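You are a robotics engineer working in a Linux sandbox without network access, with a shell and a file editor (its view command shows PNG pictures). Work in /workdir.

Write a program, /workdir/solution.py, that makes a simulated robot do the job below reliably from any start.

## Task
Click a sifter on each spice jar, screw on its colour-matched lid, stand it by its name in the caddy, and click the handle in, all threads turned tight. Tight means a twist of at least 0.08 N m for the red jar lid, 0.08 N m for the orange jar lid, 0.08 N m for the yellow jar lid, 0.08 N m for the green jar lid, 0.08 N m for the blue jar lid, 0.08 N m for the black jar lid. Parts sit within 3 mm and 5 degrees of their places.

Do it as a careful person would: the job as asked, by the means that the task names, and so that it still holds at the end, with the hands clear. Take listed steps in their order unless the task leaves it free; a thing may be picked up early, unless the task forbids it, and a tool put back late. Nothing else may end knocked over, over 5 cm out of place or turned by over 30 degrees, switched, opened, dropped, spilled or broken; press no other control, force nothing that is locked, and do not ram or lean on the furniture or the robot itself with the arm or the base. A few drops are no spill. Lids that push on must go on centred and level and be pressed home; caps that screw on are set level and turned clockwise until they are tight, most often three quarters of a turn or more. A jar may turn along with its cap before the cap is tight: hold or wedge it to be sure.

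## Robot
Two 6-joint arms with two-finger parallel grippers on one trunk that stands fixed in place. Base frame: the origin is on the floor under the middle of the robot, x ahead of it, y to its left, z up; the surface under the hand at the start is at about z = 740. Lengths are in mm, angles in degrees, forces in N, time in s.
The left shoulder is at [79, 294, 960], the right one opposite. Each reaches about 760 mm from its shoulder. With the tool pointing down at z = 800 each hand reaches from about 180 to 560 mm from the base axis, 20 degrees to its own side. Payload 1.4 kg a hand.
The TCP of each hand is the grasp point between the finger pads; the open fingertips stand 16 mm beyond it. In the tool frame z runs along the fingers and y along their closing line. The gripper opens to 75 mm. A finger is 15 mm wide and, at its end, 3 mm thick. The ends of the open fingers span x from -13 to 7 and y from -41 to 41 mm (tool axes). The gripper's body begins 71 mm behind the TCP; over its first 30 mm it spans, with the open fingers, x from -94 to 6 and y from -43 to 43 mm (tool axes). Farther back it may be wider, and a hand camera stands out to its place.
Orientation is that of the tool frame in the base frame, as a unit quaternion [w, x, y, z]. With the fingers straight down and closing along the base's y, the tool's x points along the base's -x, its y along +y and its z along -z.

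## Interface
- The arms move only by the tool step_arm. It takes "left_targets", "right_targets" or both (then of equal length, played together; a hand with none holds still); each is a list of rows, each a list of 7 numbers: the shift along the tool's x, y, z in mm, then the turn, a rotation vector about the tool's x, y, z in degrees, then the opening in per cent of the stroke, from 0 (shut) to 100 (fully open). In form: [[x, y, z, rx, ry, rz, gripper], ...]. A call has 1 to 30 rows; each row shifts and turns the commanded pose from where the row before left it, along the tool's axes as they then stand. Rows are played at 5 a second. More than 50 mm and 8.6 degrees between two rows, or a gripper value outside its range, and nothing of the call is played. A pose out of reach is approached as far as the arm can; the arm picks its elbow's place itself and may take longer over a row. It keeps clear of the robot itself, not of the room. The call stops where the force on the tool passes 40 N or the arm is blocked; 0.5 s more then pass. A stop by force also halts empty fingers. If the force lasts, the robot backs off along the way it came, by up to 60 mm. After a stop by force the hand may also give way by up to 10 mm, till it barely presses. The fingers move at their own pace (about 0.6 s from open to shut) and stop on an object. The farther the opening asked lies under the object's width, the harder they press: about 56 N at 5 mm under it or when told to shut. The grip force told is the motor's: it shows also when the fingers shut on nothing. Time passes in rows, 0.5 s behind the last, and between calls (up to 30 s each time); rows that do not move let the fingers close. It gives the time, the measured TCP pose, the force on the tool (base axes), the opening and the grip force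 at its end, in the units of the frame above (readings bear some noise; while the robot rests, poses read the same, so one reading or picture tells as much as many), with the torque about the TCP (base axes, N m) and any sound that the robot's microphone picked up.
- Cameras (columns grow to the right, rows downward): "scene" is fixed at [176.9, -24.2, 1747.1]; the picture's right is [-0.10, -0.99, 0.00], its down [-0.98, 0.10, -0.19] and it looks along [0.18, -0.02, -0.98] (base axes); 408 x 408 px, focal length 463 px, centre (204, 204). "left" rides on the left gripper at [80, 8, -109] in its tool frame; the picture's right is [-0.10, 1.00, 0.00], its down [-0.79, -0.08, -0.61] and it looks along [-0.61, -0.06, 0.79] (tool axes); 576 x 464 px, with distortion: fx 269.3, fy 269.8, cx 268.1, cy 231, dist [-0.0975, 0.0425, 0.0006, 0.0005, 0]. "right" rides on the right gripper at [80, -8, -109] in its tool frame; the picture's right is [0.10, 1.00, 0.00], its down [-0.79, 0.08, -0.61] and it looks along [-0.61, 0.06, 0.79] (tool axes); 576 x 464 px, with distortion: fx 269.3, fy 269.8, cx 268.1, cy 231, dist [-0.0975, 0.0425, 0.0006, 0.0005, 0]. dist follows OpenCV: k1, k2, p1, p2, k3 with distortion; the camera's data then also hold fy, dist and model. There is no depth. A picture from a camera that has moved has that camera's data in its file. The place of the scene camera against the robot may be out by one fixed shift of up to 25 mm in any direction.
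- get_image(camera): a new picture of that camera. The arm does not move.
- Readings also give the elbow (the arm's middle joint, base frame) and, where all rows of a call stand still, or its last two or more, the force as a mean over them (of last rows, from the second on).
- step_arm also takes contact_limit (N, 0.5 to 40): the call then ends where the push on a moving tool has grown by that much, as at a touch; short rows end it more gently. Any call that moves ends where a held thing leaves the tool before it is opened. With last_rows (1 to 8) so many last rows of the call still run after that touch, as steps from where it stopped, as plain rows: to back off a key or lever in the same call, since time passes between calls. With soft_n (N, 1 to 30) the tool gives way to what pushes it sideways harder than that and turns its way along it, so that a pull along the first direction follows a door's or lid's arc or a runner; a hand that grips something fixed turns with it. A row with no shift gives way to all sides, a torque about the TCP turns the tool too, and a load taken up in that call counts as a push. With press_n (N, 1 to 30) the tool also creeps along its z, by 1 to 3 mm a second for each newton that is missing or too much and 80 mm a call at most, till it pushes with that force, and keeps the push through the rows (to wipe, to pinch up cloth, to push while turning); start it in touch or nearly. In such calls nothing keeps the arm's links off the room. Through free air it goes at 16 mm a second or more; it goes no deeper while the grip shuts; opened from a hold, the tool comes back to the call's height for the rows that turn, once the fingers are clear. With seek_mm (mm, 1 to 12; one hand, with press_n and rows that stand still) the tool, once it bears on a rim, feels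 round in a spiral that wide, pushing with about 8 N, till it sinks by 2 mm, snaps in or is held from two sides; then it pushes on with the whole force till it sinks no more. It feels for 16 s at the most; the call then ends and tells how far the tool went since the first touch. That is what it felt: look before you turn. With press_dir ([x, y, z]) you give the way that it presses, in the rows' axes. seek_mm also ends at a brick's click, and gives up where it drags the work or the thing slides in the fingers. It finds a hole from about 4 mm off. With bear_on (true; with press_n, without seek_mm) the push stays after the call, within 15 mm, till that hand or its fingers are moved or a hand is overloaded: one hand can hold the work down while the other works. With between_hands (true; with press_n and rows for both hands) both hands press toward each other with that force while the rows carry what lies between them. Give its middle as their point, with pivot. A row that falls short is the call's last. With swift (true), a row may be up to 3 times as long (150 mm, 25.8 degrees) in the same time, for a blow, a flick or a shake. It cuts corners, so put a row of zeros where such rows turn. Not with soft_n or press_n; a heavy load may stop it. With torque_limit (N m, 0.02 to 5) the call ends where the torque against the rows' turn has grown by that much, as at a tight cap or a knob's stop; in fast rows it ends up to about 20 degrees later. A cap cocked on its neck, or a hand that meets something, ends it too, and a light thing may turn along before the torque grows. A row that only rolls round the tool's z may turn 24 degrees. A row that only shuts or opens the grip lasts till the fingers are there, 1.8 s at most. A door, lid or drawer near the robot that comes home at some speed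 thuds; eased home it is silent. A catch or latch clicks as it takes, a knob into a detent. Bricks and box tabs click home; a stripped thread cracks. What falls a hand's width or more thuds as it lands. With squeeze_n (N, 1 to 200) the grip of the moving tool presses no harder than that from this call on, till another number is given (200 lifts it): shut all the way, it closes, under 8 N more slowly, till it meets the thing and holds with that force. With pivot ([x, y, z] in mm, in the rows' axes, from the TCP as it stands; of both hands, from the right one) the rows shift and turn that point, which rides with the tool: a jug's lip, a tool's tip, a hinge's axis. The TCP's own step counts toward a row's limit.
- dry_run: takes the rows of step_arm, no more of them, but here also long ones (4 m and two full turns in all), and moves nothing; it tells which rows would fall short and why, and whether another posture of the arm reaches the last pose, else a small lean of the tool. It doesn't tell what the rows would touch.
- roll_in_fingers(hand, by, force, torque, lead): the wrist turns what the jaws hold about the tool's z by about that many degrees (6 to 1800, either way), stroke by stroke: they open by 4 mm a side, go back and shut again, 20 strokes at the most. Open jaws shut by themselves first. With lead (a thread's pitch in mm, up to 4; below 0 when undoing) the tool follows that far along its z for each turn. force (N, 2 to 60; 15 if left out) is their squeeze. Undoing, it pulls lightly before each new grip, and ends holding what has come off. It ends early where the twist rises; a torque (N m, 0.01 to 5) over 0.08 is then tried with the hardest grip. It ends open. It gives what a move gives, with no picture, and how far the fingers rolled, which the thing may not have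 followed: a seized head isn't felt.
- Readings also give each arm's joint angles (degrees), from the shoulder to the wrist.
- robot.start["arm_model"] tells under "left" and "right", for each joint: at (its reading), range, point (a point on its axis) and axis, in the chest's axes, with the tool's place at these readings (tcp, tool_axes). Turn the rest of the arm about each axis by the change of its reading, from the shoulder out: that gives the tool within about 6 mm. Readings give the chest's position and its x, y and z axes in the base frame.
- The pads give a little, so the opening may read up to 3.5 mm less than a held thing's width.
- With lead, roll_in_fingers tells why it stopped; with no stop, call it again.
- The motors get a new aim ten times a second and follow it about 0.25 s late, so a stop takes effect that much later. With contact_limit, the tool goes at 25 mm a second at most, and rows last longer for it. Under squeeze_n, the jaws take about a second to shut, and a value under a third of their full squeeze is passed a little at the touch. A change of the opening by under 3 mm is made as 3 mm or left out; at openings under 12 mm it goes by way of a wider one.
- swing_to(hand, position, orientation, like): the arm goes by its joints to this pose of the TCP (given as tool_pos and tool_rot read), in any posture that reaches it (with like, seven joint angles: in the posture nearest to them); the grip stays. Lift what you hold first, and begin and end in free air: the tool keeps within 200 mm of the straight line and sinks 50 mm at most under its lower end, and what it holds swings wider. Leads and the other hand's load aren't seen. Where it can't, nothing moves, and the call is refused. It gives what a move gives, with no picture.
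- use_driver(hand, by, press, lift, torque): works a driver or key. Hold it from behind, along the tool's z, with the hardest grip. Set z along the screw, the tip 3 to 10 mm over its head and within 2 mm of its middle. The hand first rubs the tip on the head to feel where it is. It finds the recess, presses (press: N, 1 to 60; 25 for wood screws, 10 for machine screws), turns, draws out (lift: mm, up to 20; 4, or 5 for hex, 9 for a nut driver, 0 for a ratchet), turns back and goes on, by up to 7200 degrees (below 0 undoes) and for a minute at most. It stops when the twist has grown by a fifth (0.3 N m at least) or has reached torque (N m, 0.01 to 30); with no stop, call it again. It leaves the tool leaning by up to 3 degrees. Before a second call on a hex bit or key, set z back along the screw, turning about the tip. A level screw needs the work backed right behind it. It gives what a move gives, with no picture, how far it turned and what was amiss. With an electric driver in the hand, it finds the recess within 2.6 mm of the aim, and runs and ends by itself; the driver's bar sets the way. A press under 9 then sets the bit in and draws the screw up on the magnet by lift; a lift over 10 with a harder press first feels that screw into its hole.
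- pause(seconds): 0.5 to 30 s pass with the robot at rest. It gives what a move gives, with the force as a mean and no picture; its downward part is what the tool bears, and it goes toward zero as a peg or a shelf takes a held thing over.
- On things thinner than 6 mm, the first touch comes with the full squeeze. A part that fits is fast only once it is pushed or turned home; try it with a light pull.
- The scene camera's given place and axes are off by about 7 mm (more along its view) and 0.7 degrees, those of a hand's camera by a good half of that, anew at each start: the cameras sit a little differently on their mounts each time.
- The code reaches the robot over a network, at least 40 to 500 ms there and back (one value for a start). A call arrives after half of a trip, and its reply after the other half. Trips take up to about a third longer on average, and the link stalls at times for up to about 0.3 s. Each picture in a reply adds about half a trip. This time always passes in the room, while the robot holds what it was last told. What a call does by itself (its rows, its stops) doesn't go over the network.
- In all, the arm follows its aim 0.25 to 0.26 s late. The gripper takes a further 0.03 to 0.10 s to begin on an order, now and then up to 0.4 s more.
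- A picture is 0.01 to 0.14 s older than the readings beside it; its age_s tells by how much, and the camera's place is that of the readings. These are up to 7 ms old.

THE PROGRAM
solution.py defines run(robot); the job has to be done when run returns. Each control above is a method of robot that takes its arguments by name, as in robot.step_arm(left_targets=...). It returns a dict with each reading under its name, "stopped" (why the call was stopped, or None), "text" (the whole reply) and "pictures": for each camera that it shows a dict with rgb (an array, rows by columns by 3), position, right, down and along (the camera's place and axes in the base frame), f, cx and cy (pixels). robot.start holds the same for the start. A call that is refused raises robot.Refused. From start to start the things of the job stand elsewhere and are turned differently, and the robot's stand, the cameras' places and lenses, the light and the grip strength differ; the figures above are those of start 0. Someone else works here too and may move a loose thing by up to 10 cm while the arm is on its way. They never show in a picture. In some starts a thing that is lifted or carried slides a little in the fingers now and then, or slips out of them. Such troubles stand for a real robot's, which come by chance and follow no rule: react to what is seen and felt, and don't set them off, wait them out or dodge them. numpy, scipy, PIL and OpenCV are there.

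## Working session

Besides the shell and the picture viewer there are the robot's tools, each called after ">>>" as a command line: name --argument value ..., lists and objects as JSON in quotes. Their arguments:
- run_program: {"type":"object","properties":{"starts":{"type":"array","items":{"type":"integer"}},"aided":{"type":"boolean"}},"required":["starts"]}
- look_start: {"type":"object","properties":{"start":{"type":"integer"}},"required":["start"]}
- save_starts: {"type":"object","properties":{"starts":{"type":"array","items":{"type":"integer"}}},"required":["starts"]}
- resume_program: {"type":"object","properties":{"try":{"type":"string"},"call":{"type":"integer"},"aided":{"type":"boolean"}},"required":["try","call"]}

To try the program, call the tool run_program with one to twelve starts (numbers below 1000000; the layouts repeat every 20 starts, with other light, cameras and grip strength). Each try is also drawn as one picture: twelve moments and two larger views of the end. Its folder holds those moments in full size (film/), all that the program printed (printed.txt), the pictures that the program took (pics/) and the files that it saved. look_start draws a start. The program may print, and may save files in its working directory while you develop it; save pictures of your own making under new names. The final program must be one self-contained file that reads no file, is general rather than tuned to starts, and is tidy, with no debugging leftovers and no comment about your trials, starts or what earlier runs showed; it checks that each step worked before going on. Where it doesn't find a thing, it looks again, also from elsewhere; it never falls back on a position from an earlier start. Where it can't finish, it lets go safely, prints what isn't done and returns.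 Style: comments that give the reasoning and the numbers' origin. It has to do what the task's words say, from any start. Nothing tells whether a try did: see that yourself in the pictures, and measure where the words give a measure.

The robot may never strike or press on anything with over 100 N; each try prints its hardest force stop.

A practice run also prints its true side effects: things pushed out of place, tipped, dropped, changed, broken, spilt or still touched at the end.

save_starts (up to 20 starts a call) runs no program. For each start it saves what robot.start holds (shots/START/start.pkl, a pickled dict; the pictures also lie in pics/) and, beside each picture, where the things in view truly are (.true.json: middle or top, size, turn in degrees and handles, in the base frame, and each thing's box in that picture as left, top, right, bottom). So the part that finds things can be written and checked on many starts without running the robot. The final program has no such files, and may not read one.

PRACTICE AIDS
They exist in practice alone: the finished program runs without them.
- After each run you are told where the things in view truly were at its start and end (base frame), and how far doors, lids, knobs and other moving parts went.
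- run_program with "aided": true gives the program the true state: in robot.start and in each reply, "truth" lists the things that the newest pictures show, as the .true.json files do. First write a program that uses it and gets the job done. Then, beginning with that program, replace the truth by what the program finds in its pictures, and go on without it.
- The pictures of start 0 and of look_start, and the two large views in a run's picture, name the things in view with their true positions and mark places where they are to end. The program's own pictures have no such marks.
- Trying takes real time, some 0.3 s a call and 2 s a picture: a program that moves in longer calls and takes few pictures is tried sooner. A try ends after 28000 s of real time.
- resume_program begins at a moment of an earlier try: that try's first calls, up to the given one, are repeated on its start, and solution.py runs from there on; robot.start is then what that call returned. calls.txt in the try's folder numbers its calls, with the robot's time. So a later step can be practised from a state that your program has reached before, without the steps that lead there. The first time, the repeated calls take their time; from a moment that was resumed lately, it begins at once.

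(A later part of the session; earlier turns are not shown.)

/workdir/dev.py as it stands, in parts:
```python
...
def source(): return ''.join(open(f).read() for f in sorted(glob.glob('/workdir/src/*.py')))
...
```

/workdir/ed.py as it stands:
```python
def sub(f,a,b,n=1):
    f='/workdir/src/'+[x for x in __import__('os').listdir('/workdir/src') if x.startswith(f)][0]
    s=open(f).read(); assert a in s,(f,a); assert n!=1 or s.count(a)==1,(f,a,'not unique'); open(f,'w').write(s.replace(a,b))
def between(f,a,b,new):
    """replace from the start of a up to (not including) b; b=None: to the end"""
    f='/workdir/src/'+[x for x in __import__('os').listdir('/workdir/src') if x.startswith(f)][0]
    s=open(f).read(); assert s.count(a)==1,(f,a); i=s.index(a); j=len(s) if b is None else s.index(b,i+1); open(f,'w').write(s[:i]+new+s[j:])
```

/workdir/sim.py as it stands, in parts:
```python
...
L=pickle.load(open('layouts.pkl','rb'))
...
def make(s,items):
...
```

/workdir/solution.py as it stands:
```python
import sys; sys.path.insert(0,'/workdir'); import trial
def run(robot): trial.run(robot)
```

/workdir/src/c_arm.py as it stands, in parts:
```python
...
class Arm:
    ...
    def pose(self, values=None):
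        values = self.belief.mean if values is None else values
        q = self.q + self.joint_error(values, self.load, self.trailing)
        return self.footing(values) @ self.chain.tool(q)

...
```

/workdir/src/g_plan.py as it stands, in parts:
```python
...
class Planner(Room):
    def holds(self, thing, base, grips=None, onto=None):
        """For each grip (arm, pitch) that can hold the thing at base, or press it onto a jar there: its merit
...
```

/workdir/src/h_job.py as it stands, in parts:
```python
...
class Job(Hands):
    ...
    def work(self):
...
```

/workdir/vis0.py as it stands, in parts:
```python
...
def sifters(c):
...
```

```bash
cd /workdir; cat sim.py; cat simall.sh
```

```text
"""offline planner test: perfect arms, no pictures"""
from dev import *
S=load(); globals().update({k:v for k,v in S.__dict__.items() if not k.startswith('__')})
L=pickle.load(open('layouts.pkl','rb'))
class Seen:
    support={}
    def sees(s,t): return True
def send(a,aims,rest=0,**o):
    a.rows=getattr(a,'rows',0)+len(aims)+rest+3
    if aims: a.set_angles(a.target if a.lift<0 else aims[-1]-GIVE*a.effort(aims[-1])); 
    if not a.held: a.width=a.opening*.75
    a.heard='snap'
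def follow(a,path,rest=0):
    a.rows=getattr(a,'rows',0)+len(path)+rest+3
    if path: a.set_angles(path[-1])
    if not a.held: a.width=a.opening*.75
    return np.zeros(6),np.zeros(6)
def bear(a,poses,forces,point,rest=0):
    a.lift_point=point; a.lift=-forces[-1]; follow(a,a.angles_along(poses),rest); a.heard='snap'
Arm.send=send; Arm.follow=follow; Arm.bear=bear
class J(Job):
    def look(s,a): s.pics+=1; return Seen()
    def look_from_above(s): return type('x',(),{'view':type('y',(),{})})
    def map_table(s,v): s.bare=s.bare0
    def clasp(s,a,t):
        g=a.grip; a.grip=lambda *k,**o:None; a.send=lambda *k,**o:None; a.width=width_of(t)-1.5; a.opening=0; Job.clasp(s,a,t); del a.grip,a.send
    def turn_lid(s,a,jar,span):
        lid=a.held; jar.turned=480; s.log+='/%d'%(span[1]-span[0]); a.glide([s.aimed(a,lid.at,h) for h in np.arange(span[1],span[0],-7)]); jar.fast=True; s.let_go(a,40)
    def pick(s,a,t,p,h): s.log+=' %s%s%s%d'%(a.hand[0].upper(),(t.colour or '')[:3],t.kind[0],p); Job.pick(s,a,t,p,h)
    def set_down(s,a,p,h): s.log+='>(%d,%d)'%tuple(p[:2]); Job.set_down(s,a,p,h)
    def fit_handle(s,a,grip,seat):
        f=grip[:3,2]; s.log+=' HANDLE %s tilt %d az %d'%(a.hand,np.degrees(np.arccos(-f[2])),bearing(f)); Job.fit_handle(s,a,grip,seat)
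def make(s,items):
    st=pickle.load(open(f'shots/{s}/start.pkl','rb')); j=J(type('r',(),{'start':st,'Refused':KeyError})); j.log=''; j.pics=0
    for k,c,p,yaw in items: next(t for t in j.things if t.kind==k and t.colour==c and t.rough is None).stand(*p,yaw)
    for t in j.things:
        if t.rough is None:
            free=np.min([gap_to(o,GRID) for o in j.known],0); d=np.linalg.norm(GRID-([300,-60] if t.kind=='sifter' else [290,200]),axis=-1)+1000*(free<45); t.stand(*GRID[np.unravel_index(d.argmin(),d.shape)])
    m=np.zeros(GRID.shape[:2],np.uint8); pts=[t.at[:2] for t in j.known]; lo=min(t.at[0] for t in j.sifters); pts.append(np.array([lo+20,min(t.at[1] for t in j.jars)-30]))
    cv2.fillConvexPoly(m,cv2.convexHull(np.array([(p-GRID[0,0])[::-1]/CELL for p in pts],np.int32)),1); j.bare0=m>0
    return j
def ordered(log):
    import re; seq=[{'s':0,'l':1,'j':2}[re.match(r'[LR](?:[a-z]{3})?([slj])-?\d',w).group(1)] for w in log.split('HANDLE')[0].split() if '>' not in w]
    return seq==sorted(seq)
if __name__=='__main__':
  for s in map(int,sys.argv[1:]):
    j=make(s,L[s]); t=time.time()
    try: j.work()
    except StopIteration: pass
    print(s,'%.0fs'%(time.time()-t),'robot %.0fs'%(sum(a.rows for a in j.arms)/5),'pics',j.pics,'DONE' if j.handle.fast else 'LEFT %s'%[str(x) for x in j.jars if x.holder is None],'' if ordered(j.log) else 'ORDER',j.log,flush=True)
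export OMP_NUM_THREADS=1; python sim.py 0 1 2 3 4 5 6 7 8 9 > /tmp/s1.txt 2>&1 & python sim.py 10 11 12 13 14 15 16 17 18 19 > /tmp/s2.txt 2>&1; wait; cat /tmp/s1.txt /tmp/s2.txt | cut -c1-${1:-420}
```

```bash
cd /workdir; cat > t40.py <<'EOF'
"""missing things: the job must end gracefully"""
import sys, traceback
from sim import *
s=int(sys.argv[1])
for what in ('lid','lids','sifter','jar','caddy','stand','handle','all'):
    j=make(s,L[s]); t0=time.time()
    gone={'lid':j.lids[:1],'lids':j.lids[:],'sifter':j.sifters[:1],'jar':j.jars[:1],'caddy':[j.caddy],'stand':[j.stand],'handle':[],'all':[t for t in j.things if t is not j.handle]}[what]
    for t in gone: t.put(None,np.zeros(6))
    if what=='handle': j.handle.put(j.handle.pose(),np.zeros(6))
    try: j.work()
    except Exception: print(what,'EXC',traceback.format_exc()[-500:])
    print('==',what,'%.0fs'%(time.time()-t0),flush=True)
EOF
export OMP_NUM_THREADS=1; (timeout 550 python t40.py 0 > /tmp/m0.txt 2>&1 &) ; timeout 550 python t40.py 5 > /tmp/m5.txt 2>&1; sleep 5; uniq /tmp/m0.txt | cut -c1-250; uniq /tmp/m5.txt | cut -c1-250
```

```text
lid EXC                          ^^^^^^
  File "/tmp/sol_10453.py", line 317, in at
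    return self.pose()[:3, 3]
           ~~~~~~~~~^^
  File "/tmp/sol_10453.py", line 307, in pose
    local = self.local(values)
  File "/tmp/sol_10453.py", line 304, in local
    return nudged(self.rough, values[self.index])
  File "/tmp/sol_10453.py", line 75, in nudged
    return frame(pose[:3, 3] + step[:3], rot(step[3:]) @ pose[:3, :3])
                 ~~~~^^^^^^^
TypeError: 'NoneType' object is not subscriptable

== lid 2s
lids EXC                          ^^^^^^
  File "/tmp/sol_10453.py", line 317, in at
    return self.pose()[:3, 3]
           ~~~~~~~~~^^
  File "/tmp/sol_10453.py", line 307, in pose
    local = self.local(values)
  File "/tmp/sol_10453.py", line 304, in local
    return nudged(self.rough, values[self.index])
  File "/tmp/sol_10453.py", line 75, in nudged
    return frame(pose[:3, 3] + step[:3], rot(step[3:]) @ pose[:3, :3])
                 ~~~~^^^^^^^
TypeError: 'NoneType' object is not subscriptable

== lids 1s
Not done: the yellow jar lacks its sifter, tight lid, place in the caddy; the handle isn't clicked in.
== sifter 24s
Not done: the green jar lacks its sifter, tight lid, place in the caddy; the handle isn't clicked in.
== jar 19s
Not done: the green jar lacks its place in the caddy; the blue jar lacks its place in the caddy; the black jar lacks its place in the caddy; the red jar lacks its place in the caddy; the orange jar lacks its place in the caddy; the yellow jar lacks i
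== caddy 22s
Not done: the handle isn't clicked in.
== stand 20s
Not done: the handle isn't clicked in.
== handle 20s
Setback: nothing of the job is to be seen.
Not done: the green jar lacks its sifter, tight lid, place in the caddy; the blue jar lacks its sifter, tight lid, place in the caddy; the black jar lacks its sifter, tight lid, place in the caddy; the red jar lacks its sifter, tight lid, place in th
== all 3s
Not done: the green jar lacks its tight lid, place in the caddy; the handle isn't clicked in.
== lid 20s
lids EXC                          ^^^^^^
  File "/tmp/sol_10454.py", line 317, in at
    return self.pose()[:3, 3]
           ~~~~~~~~~^^
  File "/tmp/sol_10454.py", line 307, in pose
    local = self.local(values)
  File "/tmp/sol_10454.py", line 304, in local
    return nudged(self.rough, values[self.index])
  File "/tmp/sol_10454.py", line 75, in nudged
    return frame(pose[:3, 3] + step[:3], rot(step[3:]) @ pose[:3, :3])
                 ~~~~^^^^^^^
TypeError: 'NoneType' object is not subscriptable

== lids 1s
Not done: the orange jar lacks its sifter, tight lid, place in the caddy; the handle isn't clicked in.
== sifter 20s
Not done: the green jar lacks its sifter, tight lid, place in the caddy; the handle isn't clicked in.
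== jar 21s
Not done: the green jar lacks its place in the caddy; the blue jar lacks its place in the caddy; the black jar lacks its place in the caddy; the red jar lacks its place in the caddy; the orange jar lacks its place in the caddy; the yellow jar lacks i
== caddy 20s
Not done: the handle isn't clicked in.
== stand 23s
Not done: the handle isn't clicked in.
== handle 23s
Setback: nothing of the job is to be seen.
Not done: the green jar lacks its sifter, tight lid, place in the caddy; the blue jar lacks its sifter, tight lid, place in the caddy; the black jar lacks its sifter, tight lid, place in the caddy; the red jar lacks its sifter, tight lid, place in th
== all 3s
```

```bash
cd /workdir; python - <<'EOF'
from ed import sub
sub('g','''        fetchers = [arm for arm, _ in self.holds(lid, lid.at, [(arm, 0) for arm in self.arms])]
''','''        fetchers = [arm for arm in self.arms if lid in self.known and self.holds(lid, lid.at, [(arm, 0)])]
''')
EOF
export OMP_NUM_THREADS=1; sed -i "s/for what in (.*):/for what in sys.argv[2:]:/" t40.py; (python t40.py 0 lid lids > /tmp/m0.txt 2>&1 &) ; python t40.py 5 lid lids > /tmp/m5.txt 2>&1; sleep 5; cut -c1-200 /tmp/m0.txt /tmp/m5.txt
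cp solution.py wrapper_solution.py
python -c "import dev; open('solution.py','w').write(dev.source())"; head -20 solution.py; grep -n "import\|open(" solution.py
```

```text
Not done: the green jar lacks its tight lid, place in the caddy; the handle isn't clicked in.
== lid 19s
Not done: the green jar lacks its tight lid, place in the caddy; the blue jar lacks its tight lid, place in the caddy; the black jar lacks its tight lid, place in the caddy; the red jar lacks its tigh
== lids 11s
Not done: the green jar lacks its tight lid, place in the caddy; the handle isn't clicked in.
== lid 20s
Not done: the green jar lacks its tight lid, place in the caddy; the blue jar lacks its tight lid, place in the caddy; the black jar lacks its tight lid, place in the caddy; the red jar lacks its tigh
== lids 9s
"""Fill a spice caddy: a sifter and the matching lid on each jar, each jar by its name, the handle clicked in.

The arms are soft and read their pose some millimetres and degrees wrong, while the parts fit to about a
millimetre. So nothing is done blind. The things are found by their colours, their outlines are fitted to every
picture, and one Kalman filter estimates their places together with the errors of both arms and all cameras.

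The work is a loop: pick the next step that the present state allows, do it, and check it by sight, by the
fingers' width, by how deep a part sank, by its click or by its twist. A step that fails raises Setback; the
hands are then freed, what has moved or fallen is looked for, and the loop plans anew.

Lengths are in mm, angles in degrees, forces in N and torques in N m, in the base frame unless said otherwise.
"""
import collections
import contextlib
import itertools

import cv2
import numpy as np
from scipy import ndimage

13:import collections
14:import contextlib
15:import itertools
17:import cv2
18:import numpy as np
19:from scipy import ndimage
```

>>> run_program --starts '[96,97,98,99,100,101,102,103,104,105,106,107]'

```text
start 96: the program ran to its end; ended at 1456 s after 711 calls; force stops 0; side effects: none; picture: runs/028_start96/film.png
truly, at the start (base frame, mm): spice caddy middle [441.0, 75.0, 755.0], turned -91.0 degrees; paprika jar middle [572.0, -150.0, 780.0], turned -98.0 degrees; cayenne jar middle [329.0, -115.0, 780.0], turned 78.0 degrees; curry jar middle [462.0, -81.0, 780.0], turned -66.0 degrees; thyme jar middle [577.0, -33.0, 780.0], turned 172.0 degrees; garlic jar middle [462.0, -152.0, 780.0], turned -92.0 degrees; pepper jar middle [573.0, -236.0, 780.0], turned -171.0 degrees; sifter middle [221.0, -71.0, 745.0], turned -115.0 degrees; red jar lid middle [388.0, 347.0, 751.0], turned -70.0 degrees; sifter middle [221.0, 77.0, 745.0], turned -62.0 degrees; orange jar lid middle [467.0, 331.0, 751.0], turned -82.0 degrees; sifter middle [229.0, 164.0, 745.0], turned -82.0 degrees; yellow jar lid middle [251.0, 238.0, 751.0], turned 56.0 degrees; sifter middle [307.0, 13.0, 745.0], turned 5.0 degrees; green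 jar lid middle [343.0, 239.0, 751.0], turned -104.0 degrees; sifter middle [319.0, 71.0, 745.0], turned 77.0 degrees
truly, at the end (base frame, mm): spice caddy middle [442.0, 75.0, 755.0], turned -91.0 degrees; paprika jar middle [406.0, 140.0, 788.0], turned -89.0 degrees; cayenne jar middle [406.0, 76.0, 788.0], turned 63.0 degrees; curry jar middle [406.0, 10.0, 788.0], turned -165.0 degrees; thyme jar middle [632.0, -33.0, 772.0], turned 148.0 degrees; garlic jar middle [476.0, 73.0, 788.0], turned -110.0 degrees; pepper jar middle [476.0, 7.0, 788.0], turned -141.0 degrees; sifter middle [406.0, 140.0, 825.0], turned -54.0 degrees; red jar lid middle [406.0, 140.0, 821.0], turned -43.0 degrees; orange jar lid middle [406.0, 76.0, 821.0], turned -66.0 degrees; sifter middle [406.0, 76.0, 825.0], turned -16.0 degrees; yellow jar lid middle [406.0, 10.0, 821.0], turned 50.0 degrees; sifter middle [307.0, 13.0, 745.0], turned 5.0 degrees; green jar lid middle [343.0, 239.0, 751.0], turned -104.0 degrees; sifter middle [476.0, 7.0, 825.0], turned -50.0 degrees; blue jar lid middle [476.0, 73.0, 821.0], turned -15.0 degrees
Setback: the right arm stopped in row 6 (right hand): the held thing left the tool.
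Setback: the right arm stopped in row 6 (right hand): the held thing left the tool.
The green jar can't be found.
Not done: the green jar lacks its sifter, tight lid, place in the caddy; the handle isn't clicked in.

start 97: the program ran to its end; ended at 1373 s after 698 calls; force stops 1, the hardest at 40 N; side effects: none; picture: runs/028_start97/film.png
truly, at the start (base frame, mm): spice caddy middle [507.0, 11.0, 755.0], turned -16.0 degrees; paprika jar middle [608.0, -262.0, 780.0], turned -156.0 degrees; cayenne jar middle [352.0, -342.0, 780.0], turned 72.0 degrees; curry jar middle [467.0, -153.0, 780.0], turned 67.0 degrees; thyme jar middle [582.0, -163.0, 780.0], turned 102.0 degrees; garlic jar middle [427.0, -279.0, 780.0], turned -95.0 degrees; pepper jar middle [522.0, -273.0, 780.0], turned 82.0 degrees; sifter middle [273.0, -163.0, 745.0], turned -92.0 degrees; red jar lid middle [361.0, 235.0, 751.0], turned -91.0 degrees; sifter middle [343.0, -125.0, 745.0], turned -96.0 degrees; orange jar lid middle [436.0, 234.0, 751.0], turned -87.0 degrees; sifter middle [234.0, -26.0, 745.0], turned -90.0 degrees; yellow jar lid middle [260.0, 169.0, 751.0], turned -75.0 degrees; sifter middle [263.0, -94.0, 745.0], turned -74.0 degrees; green jar lid middle [339.0, 140.0, 751.0], turned 178.0 degrees; sifter middle [336.0, -43.0, 745.0], turned -22.0 degrees
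truly, at the end (base frame, mm): spice caddy middle [507.0, 11.0, 755.0], turned -16.0 degrees; paprika jar middle [433.0, -4.0, 788.0], turned -171.0 degrees; cayenne jar middle [497.0, -23.0, 788.0], turned 92.0 degrees; curry jar middle [560.0, -42.0, 788.0], turned 65.0 degrees; thyme jar middle [452.0, 63.0, 788.0], turned 81.0 degrees; garlic jar middle [516.0, 45.0, 788.0], turned -120.0 degrees; pepper jar middle [582.0, 29.0, 788.0], turned 82.0 degrees; red jar lid middle [433.0, -4.0, 821.0], turned -174.0 degrees; orange jar lid middle [497.0, -23.0, 821.0], turned 163.0 degrees; yellow jar lid middle [560.0, -42.0, 821.0], turned -4.0 degrees; green jar lid middle [452.0, 63.0, 821.0], turned 15.0 degrees; blue jar lid middle [516.0, 45.0, 821.0], turned -85.0 degrees; black jar lid middle [582.0, 29.0, 821.0], turned 120.0 degrees; caddy handle middle [507.0, 11.0, 820.0], turned 165.0 degrees
Setback: the sifter has been moved.
Setback: the sifter has been moved.
Setback: the right arm stopped in row 2 (right hand): the force on the tool passed its limit at 40 N (the readings are from after the stop).
The job is done.

start 98: the program ran to its end; ended at 1681 s after 730 calls; force stops 0; side effects: none; picture: runs/028_start98/film.png
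truly, at the start (base frame, mm): spice caddy middle [505.0, 34.0, 755.0], turned -96.0 degrees; paprika jar middle [575.0, -145.0, 780.0], turned -101.0 degrees; cayenne jar middle [368.0, -286.0, 780.0], turned -123.0 degrees; curry jar middle [461.0, -124.0, 780.0], turned -55.0 degrees; thyme jar middle [644.0, -145.0, 780.0], turned 176.0 degrees; garlic jar middle [501.0, -218.0, 780.0], turned -61.0 degrees; pepper jar middle [622.0, -231.0, 780.0], turned -86.0 degrees; sifter middle [282.0, -153.0, 745.0], turned -91.0 degrees; red jar lid middle [399.0, 301.0, 751.0], turned -164.0 degrees; sifter middle [261.0, -49.0, 745.0], turned -95.0 degrees; orange jar lid middle [477.0, 309.0, 751.0], turned 56.0 degrees; sifter middle [249.0, 34.0, 745.0], turned -79.0 degrees; yellow jar lid middle [336.0, 177.0, 751.0], turned 43.0 degrees; sifter middle [329.0, -92.0, 745.0], turned -66.0 degrees; green jar lid middle [421.0, 213.0, 751.0], turned -96.0 degrees; sifter middle [370.0, 28.0, 745.0], turned 123.0 degrees
truly, at the end (base frame, mm): spice caddy middle [505.0, 35.0, 755.0], turned -96.0 degrees; paprika jar middle [475.0, 104.0, 788.0], turned -111.0 degrees; cayenne jar middle [468.0, 38.0, 788.0], turned 82.0 degrees; curry jar middle [463.0, -27.0, 788.0], turned -101.0 degrees; thyme jar middle [546.0, 96.0, 788.0], turned 86.0 degrees; garlic jar middle [541.0, 30.0, 788.0], turned -67.0 degrees; pepper jar middle [533.0, -36.0, 788.0], turned -94.0 degrees; red jar lid middle [475.0, 104.0, 821.0], turned 113.0 degrees; orange jar lid middle [468.0, 38.0, 821.0], turned -141.0 degrees; yellow jar lid middle [463.0, -27.0, 821.0], turned -87.0 degrees; green jar lid middle [546.0, 96.0, 821.0], turned 160.0 degrees; blue jar lid middle [541.0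, 30.0, 821.0], turned -102.0 degrees; black jar lid middle [533.0, -36.0, 821.0], turned 73.0 degrees; caddy handle middle [505.0, 34.0, 820.0], turned -96.0 degrees
The job is done.

start 99: the program ran to its end; ended at 1465 s after 707 calls; force stops 0; side effects: none; picture: runs/028_start99/film.png
truly, at the start (base frame, mm): spice caddy middle [512.0, -68.0, 755.0], turned -93.0 degrees; paprika jar middle [601.0, -305.0, 780.0], turned -116.0 degrees; cayenne jar middle [423.0, -378.0, 780.0], turned -145.0 degrees; curry jar middle [438.0, -247.0, 780.0], turned -87.0 degrees; thyme jar middle [543.0, -226.0, 780.0], turned -113.0 degrees; garlic jar middle [503.0, -344.0, 780.0], turned -88.0 degrees; pepper jar middle [703.0, -385.0, 780.0], turned 134.0 degrees; sifter middle [264.0, -181.0, 745.0], turned -51.0 degrees; red jar lid middle [421.0, 183.0, 751.0], turned -86.0 degrees; sifter middle [290.0, -68.0, 745.0], turned -76.0 degrees; orange jar lid middle [528.0, 169.0, 751.0], turned 105.0 degrees; sifter middle [262.0, -2.0, 745.0], turned -22.0 degrees; yellow jar lid middle [303.0, 112.0, 751.0], turned 75.0 degrees; sifter middle [373.0, -188.0, 745.0], turned 7.0 degrees; green jar lid middle [430.0, 104.0, 751.0], turned -106.0 degrees; sifter middle [362.0, -87.0, 745.0], turned -29.0 degrees
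truly, at the end (base frame, mm): spice caddy middle [512.0, -68.0, 755.0], turned -93.0 degrees; paprika jar middle [478.0, -1.0, 788.0], turned -110.0 degrees; cayenne jar middle [475.0, -66.0, 788.0], turned -131.0 degrees; curry jar middle [472.0, -131.0, 788.0], turned -32.0 degrees; thyme jar middle [551.0, -4.0, 788.0], turned -120.0 degrees; garlic jar middle [547.0, -71.0, 788.0], turned -67.0 degrees; pepper jar middle [543.0, -136.0, 788.0], turned 143.0 degrees; red jar lid middle [478.0, -1.0, 821.0], turned 161.0 degrees; orange jar lid middle [475.0, -66.0, 821.0], turned 153.0 degrees; yellow jar lid middle [472.0, -131.0, 821.0], turned 20.0 degrees; green jar lid middle [551.0, -4.0, 821.0], turned -165.0 degrees; blue jar lid middle [547.0, -71.0, 821.0], turned 102.0 degrees; black jar lid middle [543.0, -136.0, 821.0], turned -134.0 degrees; caddy handle middle [512.0, -68.0, 820.0], turned -93.0 degrees
The job is done.

start 100: the program ran to its end; ended at 1464 s after 701 calls; force stops 0; side effects: none; picture: runs/028_start100/film.png
truly, at the start (base frame, mm): spice caddy middle [507.0, -5.0, 755.0], turned 75.0 degrees; paprika jar middle [531.0, -250.0, 780.0], turned -115.0 degrees; cayenne jar middle [397.0, -361.0, 780.0], turned -12.0 degrees; curry jar middle [343.0, -175.0, 780.0], turned 26.0 degrees; thyme jar middle [531.0, -175.0, 780.0], turned -115.0 degrees; garlic jar middle [438.0, -244.0, 780.0], turned -80.0 degrees; pepper jar middle [593.0, -334.0, 780.0], turned -76.0 degrees; sifter middle [343.0, -101.0, 745.0], turned -4.0 degrees; red jar lid middle [382.0, 246.0, 751.0], turned 167.0 degrees; sifter middle [283.0, -103.0, 745.0], turned -78.0 degrees; orange jar lid middle [492.0, 251.0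, 751.0], turned 24.0 degrees; sifter middle [214.0, -76.0, 745.0], turned -71.0 degrees; yellow jar lid middle [312.0, 104.0, 751.0], turned 27.0 degrees; sifter middle [344.0, -38.0, 745.0], turned -86.0 degrees; green jar lid middle [390.0, 163.0, 751.0], turned 0.0 degrees; sifter middle [251.0, 3.0, 745.0], turned -86.0 degrees
truly, at the end (base frame, mm): spice caddy middle [507.0, -5.0, 755.0], turned 75.0 degrees; paprika jar middle [523.0, -79.0, 788.0], turned -104.0 degrees; cayenne jar middle [541.0, -15.0, 788.0], turned -8.0 degrees; curry jar middle [559.0, 49.0, 788.0], turned -51.0 degrees; thyme jar middle [454.0, -58.0, 788.0], turned -140.0 degrees; garlic jar middle [472.0, 4.0, 788.0], turned 104.0 degrees; pepper jar middle [488.0, 68.0, 788.0], turned -81.0 degrees; red jar lid middle [523.0, -79.0, 821.0], turned 41.0 degrees; orange jar lid middle [541.0, -15.0, 821.0], turned -64.0 degrees; yellow jar lid middle [559.0, 49.0, 821.0], turned -14.0 degrees; green jar lid middle [454.0, -58.0, 821.0], turned -66.0 degrees; blue jar lid middle [472.0, 4.0, 821.0], turned 142.0 degrees; black jar lid middle [488.0, 68.0, 821.0], turned 146.0 degrees; caddy handle middle [507.0, -5.0, 820.0], turned -105.0 degrees
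The job is done.

start 101: the program ran to its end; ended at 1597 s after 761 calls; force stops 0; side effects: none; picture: runs/028_start101/film.png
truly, at the start (base frame, mm): spice caddy middle [555.0, 46.0, 755.0], turned -24.0 degrees; paprika jar middle [678.0, -121.0, 780.0], turned -86.0 degrees; cayenne jar middle [444.0, -298.0, 780.0], turned 21.0 degrees; curry jar middle [415.0, -134.0, 780.0], turned 52.0 degrees; thyme jar middle [592.0, -132.0, 780.0], turned -116.0 degrees; garlic jar middle [496.0, -174.0, 780.0], turned -97.0 degrees; pepper jar middle [596.0, -267.0, 780.0], turned -66.0 degrees; sifter middle [249.0, -71.0, 745.0], turned -66.0 degrees; red jar lid middle [426.0, 281.0, 751.0], turned 131.0 degrees; sifter middle [261.0, 16.0, 745.0], turned -78.0 degrees; orange jar lid middle [576.0, 262.0, 751.0], turned -99.0 degrees; sifter middle [284.0, 99.0, 745.0], turned -108.0 degrees; yellow jar lid middle [289.0, 178.0, 751.0], turned 50.0 degrees; sifter middle [339.0, -114.0, 745.0], turned -71.0 degrees; green jar lid middle [370.0, 193.0, 751.0], turned -65.0 degrees; sifter middle [348.0, 12.0, 745.0], turned -78.0 degrees
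truly, at the end (base frame, mm): spice caddy middle [555.0, 46.0, 755.0], turned -24.0 degrees; paprika jar middle [479.0, 40.0, 788.0], turned -72.0 degrees; cayenne jar middle [539.0, 12.0, 788.0], turned 4.0 degrees; curry jar middle [600.0, -14.0, 788.0], turned 46.0 degrees; thyme jar middle [509.0, 105.0, 788.0], turned -131.0 degrees; garlic jar middle [568.0, 79.0, 788.0], turned -112.0 degrees; pepper jar middle [628.0, 51.0, 788.0], turned -77.0 degrees; red jar lid middle [479.0, 40.0, 821.0], turned 2.0 degrees; orange jar lid middle [539.0, 12.0, 821.0], turned 114.0 degrees; yellow jar lid middle [600.0, -14.0, 821.0], turned 77.0 degrees; green jar lid middle [509.0, 105.0, 821.0], turned -137.0 degrees; blue jar lid middle [568.0, 79.0, 821.0], turned -157.0 degrees; black jar lid middle [628.0, 51.0, 821.0], turned -107.0 degrees; caddy handle middle [554.0, 46.0, 820.0], turned 156.0 degrees
Setback: the right arm stopped in row 4 (right hand): the arm was blocked.
The job is done.

start 102: the program ran to its end; ended at 1504 s after 699 calls; force stops 0; side effects: none; picture: runs/028_start102/film.png
truly, at the start (base frame, mm): spice caddy middle [496.0, 36.0, 755.0], turned -90.0 degrees; paprika jar middle [646.0, -143.0, 780.0], turned -99.0 degrees; cayenne jar middle [452.0, -288.0, 780.0], turned -131.0 degrees; curry jar middle [488.0, -115.0, 780.0], turned -141.0 degrees; thyme jar middle [642.0, -34.0, 780.0], turned 61.0 degrees; garlic jar middle [347.0, -176.0, 780.0], turned 142.0 degrees; pepper jar middle [488.0, -208.0, 780.0], turned 86.0 degrees; sifter middle [307.0, -85.0, 745.0], turned -93.0 degrees; red jar lid middle [426.0, 286.0, 751.0], turned -88.0 degrees; sifter middle [232.0, -14.0, 745.0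], turned -89.0 degrees; orange jar lid middle [538.0, 283.0, 751.0], turned -86.0 degrees; sifter middle [270.0, 91.0, 745.0], turned -86.0 degrees; yellow jar lid middle [272.0, 164.0, 751.0], turned -44.0 degrees; sifter middle [371.0, -46.0, 745.0], turned -51.0 degrees; green jar lid middle [357.0, 213.0, 751.0], turned -23.0 degrees; sifter middle [353.0, 62.0, 745.0], turned -153.0 degrees
truly, at the end (base frame, mm): spice caddy middle [496.0, 36.0, 755.0], turned -89.0 degrees; paprika jar middle [458.0, 101.0, 788.0], turned -113.0 degrees; cayenne jar middle [459.0, 36.0, 788.0], turned -131.0 degrees; curry jar middle [460.0, -31.0, 788.0], turned 169.0 degrees; thyme jar middle [532.0, 102.0, 788.0], turned 125.0 degrees; garlic jar middle [531.0, 37.0, 788.0], turned -34.0 degrees; pepper jar middle [531.0, -30.0, 788.0], turned 54.0 degrees; red jar lid middle [458.0, 101.0, 821.0], turned -89.0 degrees; orange jar lid middle [459.0, 36.0, 821.0], turned 131.0 degrees; yellow jar lid middle [460.0, -31.0, 821.0], turned -15.0 degrees; green jar lid middle [532.0, 102.0, 821.0], turned -36.0 degrees; blue jar lid middle [531.0, 37.0, 821.0], turned 64.0 degrees; black jar lid middle [531.0, -30.0, 821.0], turned -96.0 degrees; caddy handle middle [496.0, 36.0, 820.0], turned -89.0 degrees
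Setback: the red jar isn't to be seen in its place.
Setback: the left arm stopped in row 5 (left hand): the held thing left the tool.
Setback: the right arm stopped in row 7 (right hand): the held thing left the tool.
The job is done.

start 103: the program ran to its end; ended at 1430 s after 761 calls; force stops 0; side effects: none; picture: runs/028_start103/film.png
truly, at the start (base frame, mm): spice caddy middle [492.0, -59.0, 755.0], turned -91.0 degrees; paprika jar middle [531.0, -300.0, 780.0], turned -115.0 degrees; cayenne jar middle [364.0, -317.0, 780.0], turned 148.0 degrees; curry jar middle [434.0, -221.0, 780.0], turned -63.0 degrees; thyme jar middle [617.0, -234.0, 780.0], turned 27.0 degrees; garlic jar middle [534.0, -212.0, 780.0], turned -71.0 degrees; pepper jar middle [442.0, -332.0, 780.0], turned -60.0 degrees; sifter middle [210.0, -189.0, 745.0], turned -83.0 degrees; red jar lid middle [381.0, 197.0, 751.0], turned 96.0 degrees; sifter middle [233.0, -101.0, 745.0], turned -90.0 degrees; orange jar lid middle [470.0, 169.0, 751.0], turned -95.0 degrees; sifter middle [192.0, 29.0, 745.0], turned -96.0 degrees; yellow jar lid middle [248.0, 93.0, 751.0], turned -162.0 degrees; sifter middle [349.0, -181.0, 745.0], turned -21.0 degrees; green jar lid middle [366.0, 44.0, 751.0], turned -91.0 degrees; sifter middle [309.0, -96.0, 745.0], turned 61.0 degrees
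truly, at the end (base frame, mm): spice caddy middle [492.0, -59.0, 755.0], turned -91.0 degrees; paprika jar middle [455.0, 7.0, 788.0], turned -126.0 degrees; cayenne jar middle [455.0, -58.0, 788.0], turned -65.0 degrees; curry jar middle [454.0, -124.0, 788.0], turned 11.0 degrees; thyme jar middle [527.0, 6.0, 788.0], turned 6.0 degrees; garlic jar middle [526.0, -61.0, 788.0], turned -148.0 degrees; pepper jar middle [526.0, -126.0, 788.0], turned -42.0 degrees; red jar lid middle [455.0, 7.0, 821.0], turned 17.0 degrees; orange jar lid middle [455.0, -58.0, 821.0], turned -110.0 degrees; yellow jar lid middle [454.0, -124.0, 821.0], turned -142.0 degrees; green jar lid middle [527.0, 6.0, 821.0], turned -84.0 degrees; blue jar lid middle [526.0, -61.0, 821.0], turned -142.0 degrees; black jar lid middle [526.0, -126.0, 821.0], turned 110.0 degrees; caddy handle middle [492.0, -60.0, 820.0], turned -90.0 degrees
Setback: the orange jar isn't to be seen in its place.
The job is done.

start 104: the program ran to its end; ended at 1532 s after 741 calls; force stops 0; side effects: none; picture: runs/028_start104/film.png
truly, at the start (base frame, mm): spice caddy middle [481.0, -60.0, 755.0], turned -90.0 degrees; paprika jar middle [619.0, -289.0, 780.0], turned -129.0 degrees; cayenne jar middle [418.0, -375.0, 780.0], turned 152.0 degrees; curry jar middle [412.0, -236.0, 780.0], turned 83.0 degrees; thyme jar middle [604.0, -159.0, 780.0], turned 164.0 degrees; garlic jar middle [539.0, -315.0, 780.0], turned -120.0 degrees; pepper jar middle [731.0, -357.0, 780.0], turned 152.0 degrees; sifter middle [338.0, -245.0, 745.0], turned -63.0 degrees; red jar lid middle [431.0, 181.0, 751.0], turned -90.0 degrees; sifter middle [256.0, -151.0, 745.0], turned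 -65.0 degrees; orange jar lid middle [499.0, 172.0, 751.0], turned -165.0 degrees; sifter middle [252.0, 18.0, 745.0], turned -63.0 degrees; yellow jar lid middle [324.0, 96.0, 751.0], turned -80.0 degrees; sifter middle [346.0, -154.0, 745.0], turned -154.0 degrees; green jar lid middle [402.0, 102.0, 751.0], turned -139.0 degrees; sifter middle [326.0, -77.0, 745.0], turned -111.0 degrees
truly, at the end (base frame, mm): spice caddy middle [481.0, -60.0, 755.0], turned -90.0 degrees; paprika jar middle [444.0, 5.0, 788.0], turned -114.0 degrees; cayenne jar middle [444.0, -60.0, 788.0], turned -151.0 degrees; curry jar middle [444.0, -125.0, 788.0], turned 117.0 degrees; thyme jar middle [517.0, 5.0, 788.0], turned 104.0 degrees; garlic jar middle [517.0, -61.0, 788.0], turned -32.0 degrees; pepper jar middle [516.0, -127.0, 788.0], turned 14.0 degrees; red jar lid middle [444.0, 5.0, 821.0], turned -166.0 degrees; orange jar lid middle [444.0, -60.0, 821.0], turned 129.0 degrees; yellow jar lid middle [444.0, -125.0, 821.0], turned -142.0 degrees; green jar lid middle [517.0, 5.0, 821.0], turned 35.0 degrees; blue jar lid middle [517.0, -61.0, 821.0], turned -174.0 degrees; black jar lid middle [516.0, -127.0, 821.0], turned -26.0 degrees; caddy handle middle [481.0, -60.0, 820.0], turned -90.0 degrees
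Setback: the right arm stopped in row 8 (right hand): the held thing left the tool.
Setback: the left arm didn't get to where it was sent.
Setback: the left arm didn't get to where it was sent.
The job is done.

start 105: the program ran to its end; ended at 1342 s after 743 calls; force stops 0; side effects: none; picture: runs/028_start105/film.png
truly, at the start (base frame, mm): spice caddy middle [514.0, -109.0, 755.0], turned -136.0 degrees; paprika jar middle [400.0, -331.0, 780.0], turned -152.0 degrees; cayenne jar middle [236.0, -221.0, 780.0], turned 115.0 degrees; curry jar middle [380.0, -228.0, 780.0], turned 1.0 degrees; thyme jar middle [501.0, -308.0, 780.0], turned -136.0 degrees; garlic jar middle [338.0, -293.0, 780.0], turned 54.0 degrees; pepper jar middle [237.0, -359.0, 780.0], turned -112.0 degrees; sifter middle [308.0, -11.0, 745.0], turned -164.0 degrees; red jar lid middle [645.0, 106.0, 751.0], turned -135.0 degrees; sifter middle [350.0, 36.0, 745.0], turned -135.0 degrees; orange jar lid middle [691.0, 41.0, 751.0], turned -138.0 degrees; sifter middle [392.0, 91.0, 745.0], turned -135.0 degrees; yellow jar lid middle [478.0, 154.0, 751.0], turned 105.0 degrees; sifter middle [328.0, -90.0, 745.0], turned -43.0 degrees; green jar lid middle [551.0, 75.0, 751.0], turned 1.0 degrees; sifter middle [397.0, -28.0, 745.0], turned -110.0 degrees
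truly, at the end (base frame, mm): spice caddy middle [514.0, -109.0, 755.0], turned -136.0 degrees; paprika jar middle [536.0, -38.0, 788.0], turned 172.0 degrees; cayenne jar middle [488.0, -83.0, 788.0], turned 72.0 degrees; curry jar middle [443.0, -129.0, 788.0], turned -15.0 degrees; thyme jar middle [586.0, -90.0, 788.0], turned 159.0 degrees; garlic jar middle [538.0, -135.0, 788.0], turned 22.0 degrees; pepper jar middle [492.0, -180.0, 788.0], turned -146.0 degrees; sifter middle [492.0, -180.0, 825.0], turned 134.0 degrees; red jar lid middle [536.0, -38.0, 821.0], turned 86.0 degrees; orange jar lid middle [488.0, -83.0, 821.0], turned 30.0 degrees; sifter middle [586.0, -90.0, 825.0], turned 108.0 degrees; yellow jar lid middle [443.0, -129.0, 821.0], turned 92.0 degrees; sifter middle [538.0, -135.0, 825.0], turned -112.0 degrees; green jar lid middle [586.0, -90.0, 821.0], turned -120.0 degrees; sifter middle [488.0, -83.0, 825.0], turned 172.0 degrees; blue jar lid middle [538.0, -135.0, 821.0], turned 114.0 degrees
The job is done.

start 106: the program ran to its end; ended at 1447 s after 733 calls; force stops 0; side effects: none; picture: runs/028_start106/film.png
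truly, at the start (base frame, mm): spice caddy middle [455.0, -5.0, 755.0], turned 175.0 degrees; paprika jar middle [512.0, -158.0, 780.0], turned -76.0 degrees; cayenne jar middle [391.0, -357.0, 780.0], turned -150.0 degrees; curry jar middle [388.0, -146.0, 780.0], turned -51.0 degrees; thyme jar middle [581.0, -176.0, 780.0], turned -171.0 degrees; garlic jar middle [361.0, -248.0, 780.0], turned -100.0 degrees; pepper jar middle [476.0, -251.0, 780.0], turned -106.0 degrees; sifter middle [201.0, -101.0, 745.0], turned -106.0 degrees; red jar lid middle [373.0, 223.0, 751.0], turned -86.0 degrees; sifter middle [202.0, -31.0, 745.0], turned -102.0 degrees; orange jar lid middle [464.0, 231.0, 751.0], turned -91.0 degrees; sifter middle [284.0, 19.0, 745.0], turned -88.0 degrees; yellow jar lid middle [260.0, 159.0, 751.0], turned -77.0 degrees; sifter middle [296.0, -171.0, 745.0], turned 152.0 degrees; green jar lid middle [387.0, 143.0, 751.0], turned 89.0 degrees; sifter middle [292.0, -50.0, 745.0], turned 94.0 degrees
truly, at the end (base frame, mm): spice caddy middle [455.0, -5.0, 755.0], turned 175.0 degrees; paprika jar middle [523.0, 23.0, 788.0], turned -88.0 degrees; cayenne jar middle [457.0, 30.0, 788.0], turned -145.0 degrees; curry jar middle [393.0, 37.0, 788.0], turned -89.0 degrees; thyme jar middle [517.0, -47.0, 788.0], turned -14.0 degrees; garlic jar middle [450.0, -42.0, 788.0], turned -166.0 degrees; pepper jar middle [385.0, -35.0, 788.0], turned 177.0 degrees; red jar lid middle [523.0, 23.0, 821.0], turned 165.0 degrees; orange jar lid middle [457.0, 30.0, 821.0], turned 90.0 degrees; yellow jar lid middle [393.0, 37.0, 821.0], turned -47.0 degrees; green jar lid middle [517.0, -47.0, 821.0], turned -156.0 degrees; blue jar lid middle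 [450.0, -42.0, 821.0], turned 82.0 degrees; black jar lid middle [385.0, -35.0, 821.0], turned -163.0 degrees; caddy handle middle [454.0, -5.0, 820.0], turned 175.0 degrees
Setback: the green jar isn't to be seen in its place.
The job is done.

start 107: the program ran to its end; ended at 1505 s after 730 calls; force stops 0; side effects: none; picture: runs/028_start107/film.png
truly, at the start (base frame, mm): spice caddy middle [504.0, -73.0, 755.0], turned 164.0 degrees; paprika jar middle [600.0, -302.0, 780.0], turned -111.0 degrees; cayenne jar middle [411.0, -461.0, 780.0], turned 66.0 degrees; curry jar middle [346.0, -175.0, 780.0], turned -90.0 degrees; thyme jar middle [521.0, -266.0, 780.0], turned -149.0 degrees; garlic jar middle [400.0, -264.0, 780.0], turned -78.0 degrees; pepper jar middle [616.0, -385.0, 780.0], turned -139.0 degrees; sifter middle [316.0, -259.0, 745.0], turned 13.0 degrees; red jar lid middle [358.0, 173.0, 751.0], turned -104.0 degrees; sifter middle [223.0, -190.0, 745.0], turned -95.0 degrees; orange jar lid middle [437.0, 203.0, 751.0], turned -75.0 degrees; sifter middle [195.0, 6.0, 745.0], turned -83.0 degrees; yellow jar lid middle [221.0, 83.0, 751.0], turned -116.0 degrees; sifter middle [237.0, -117.0, 745.0], turned -62.0 degrees; green jar lid middle [370.0, 92.0, 751.0], turned 179.0 degrees; sifter middle [329.0, -111.0, 745.0], turned 134.0 degrees
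truly, at the end (base frame, mm): spice caddy middle [504.0, -73.0, 755.0], turned 164.0 degrees; paprika jar middle [577.0, -58.0, 788.0], turned -135.0 degrees; cayenne jar middle [513.0, -39.0, 788.0], turned 83.0 degrees; curry jar middle [450.0, -20.0, 788.0], turned -126.0 degrees; thyme jar middle [556.0, -126.0, 788.0], turned -162.0 degrees; garlic jar middle [494.0, -108.0, 788.0], turned -106.0 degrees; pepper jar middle [432.0, -90.0, 788.0], turned 172.0 degrees; red jar lid middle [577.0, -58.0, 821.0], turned -45.0 degrees; orange jar lid middle [513.0, -39.0, 821.0], turned -156.0 degrees; yellow jar lid middle [450.0, -20.0, 821.0], turned -155.0 degrees; green jar lid middle [556.0, -126.0, 821.0], turned -121.0 degrees; blue jar lid middle [494.0, -108.0, 821.0], turned 153.0 degrees; black jar lid middle [432.0, -90.0, 821.0], turned 0.0 degrees; caddy handle middle [504.0, -73.0, 820.0], turned 164.0 degrees
Setback: the blue lid has been moved.
The job is done.
```

View /workdir/runs/028_start96/film.png

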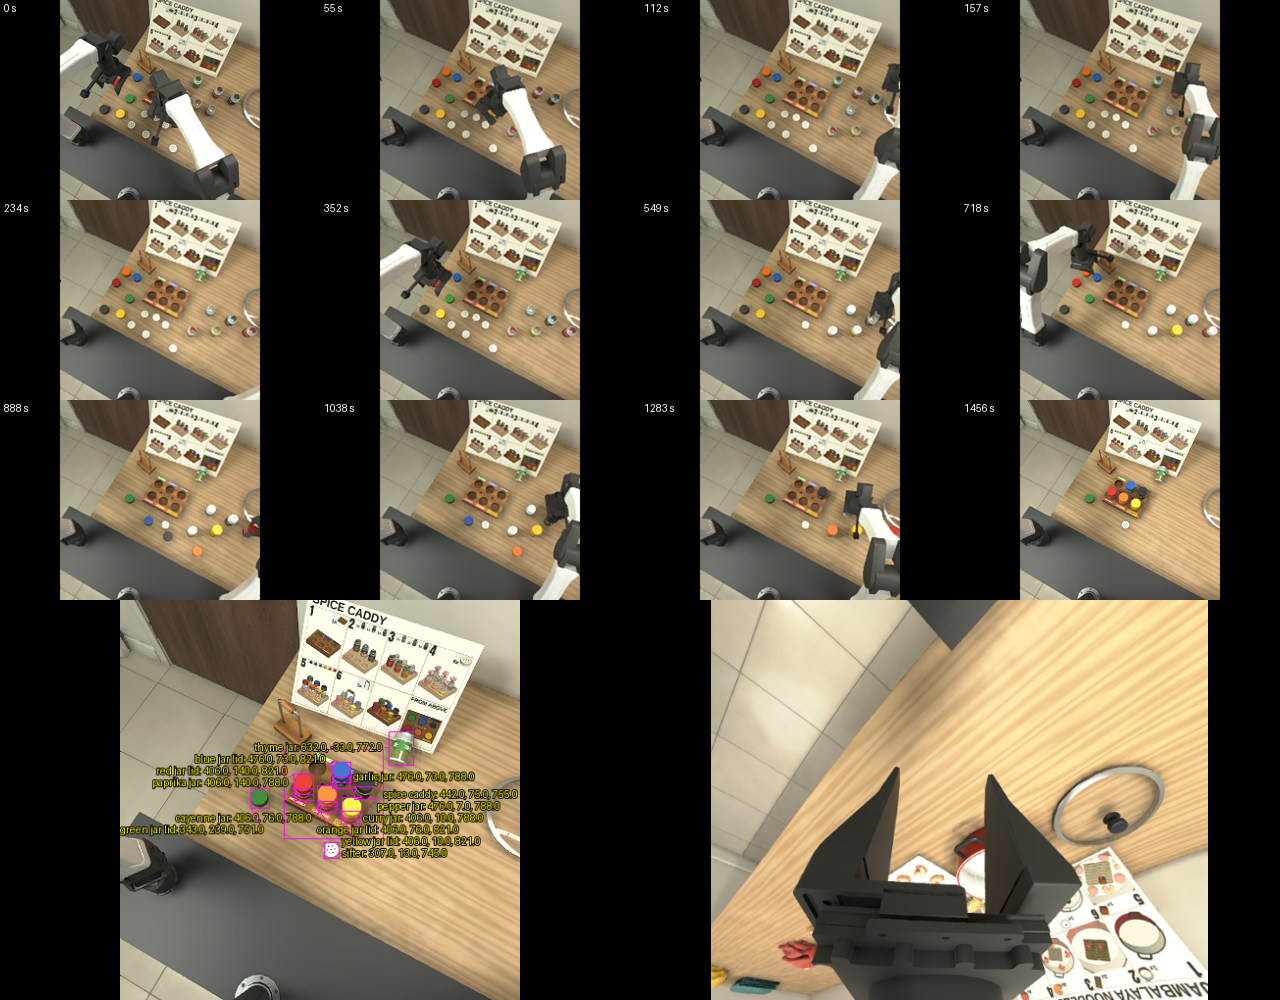

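View /workdir/runs/028_start105/film.png

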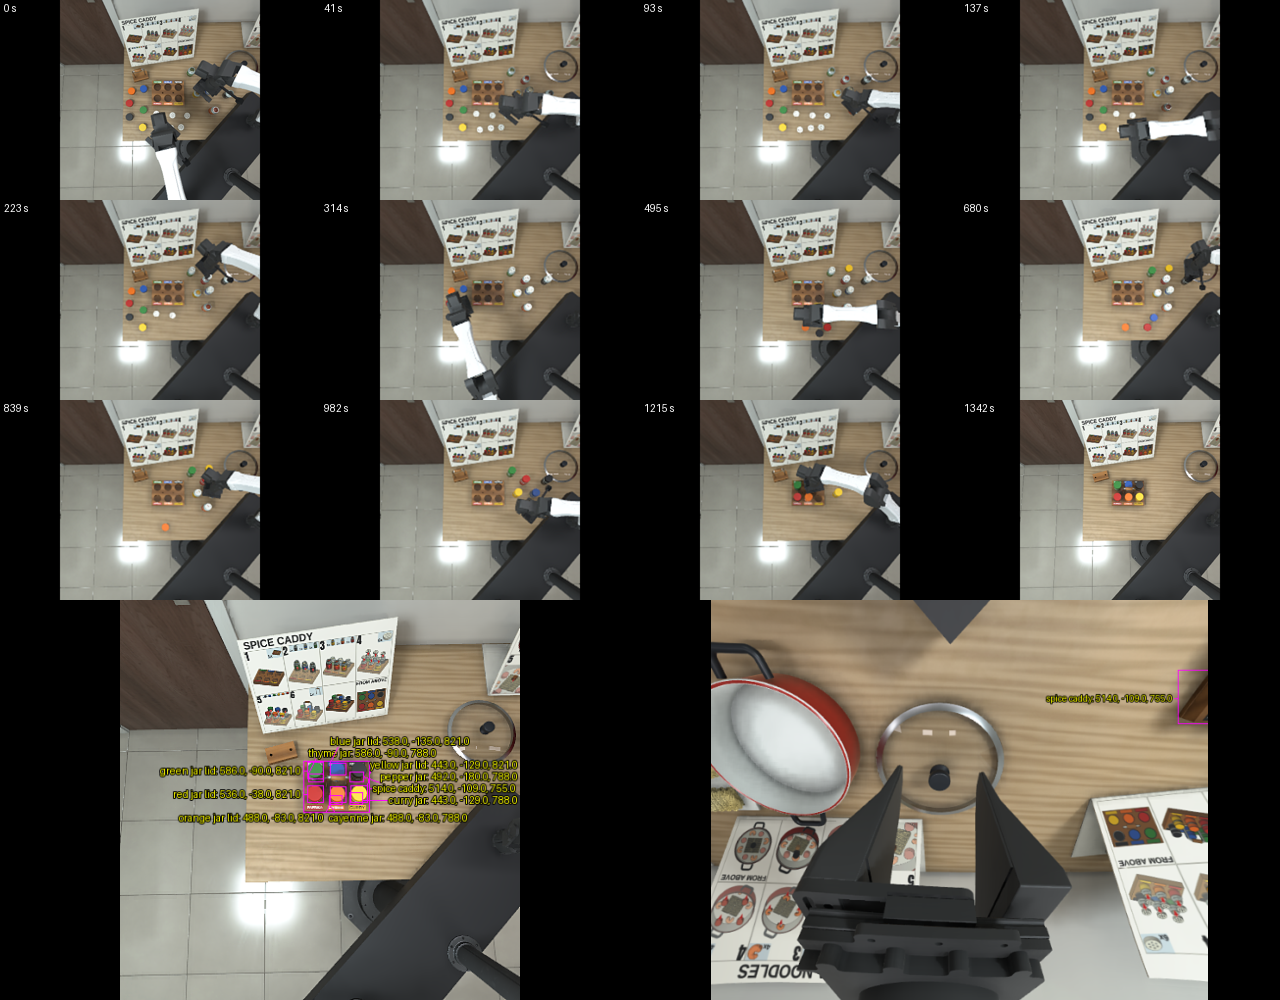

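```bash
cd /workdir; cp solution.py solution_028.py; cp -r src src_bak_028; ls runs/028_start96; cat runs/028_start96/printed.txt; grep -n -i "left the tool\|thud" runs/028_start96/calls.txt | cut -c1-200; head -5 runs/028_start96/calls.txt | cut -c1-200; ls runs/028_start96/pics | wc -l
```

```text
calls.txt
film
film.png
pics
printed.txt
solution.py
Setback: the right arm stopped in row 6 (right hand): the held thing left the tool.
Setback: the right arm stopped in row 6 (right hand): the held thing left the tool.
The green jar can't be found.
Not done: the green jar lacks its sifter, tight lid, place in the caddy; the handle isn't clicked in.
1 3.2 s step_arm
2 8.5 s step_arm
3 8.7 s get_image
4 17.1 s step_arm
5 17.2 s get_image
324
```

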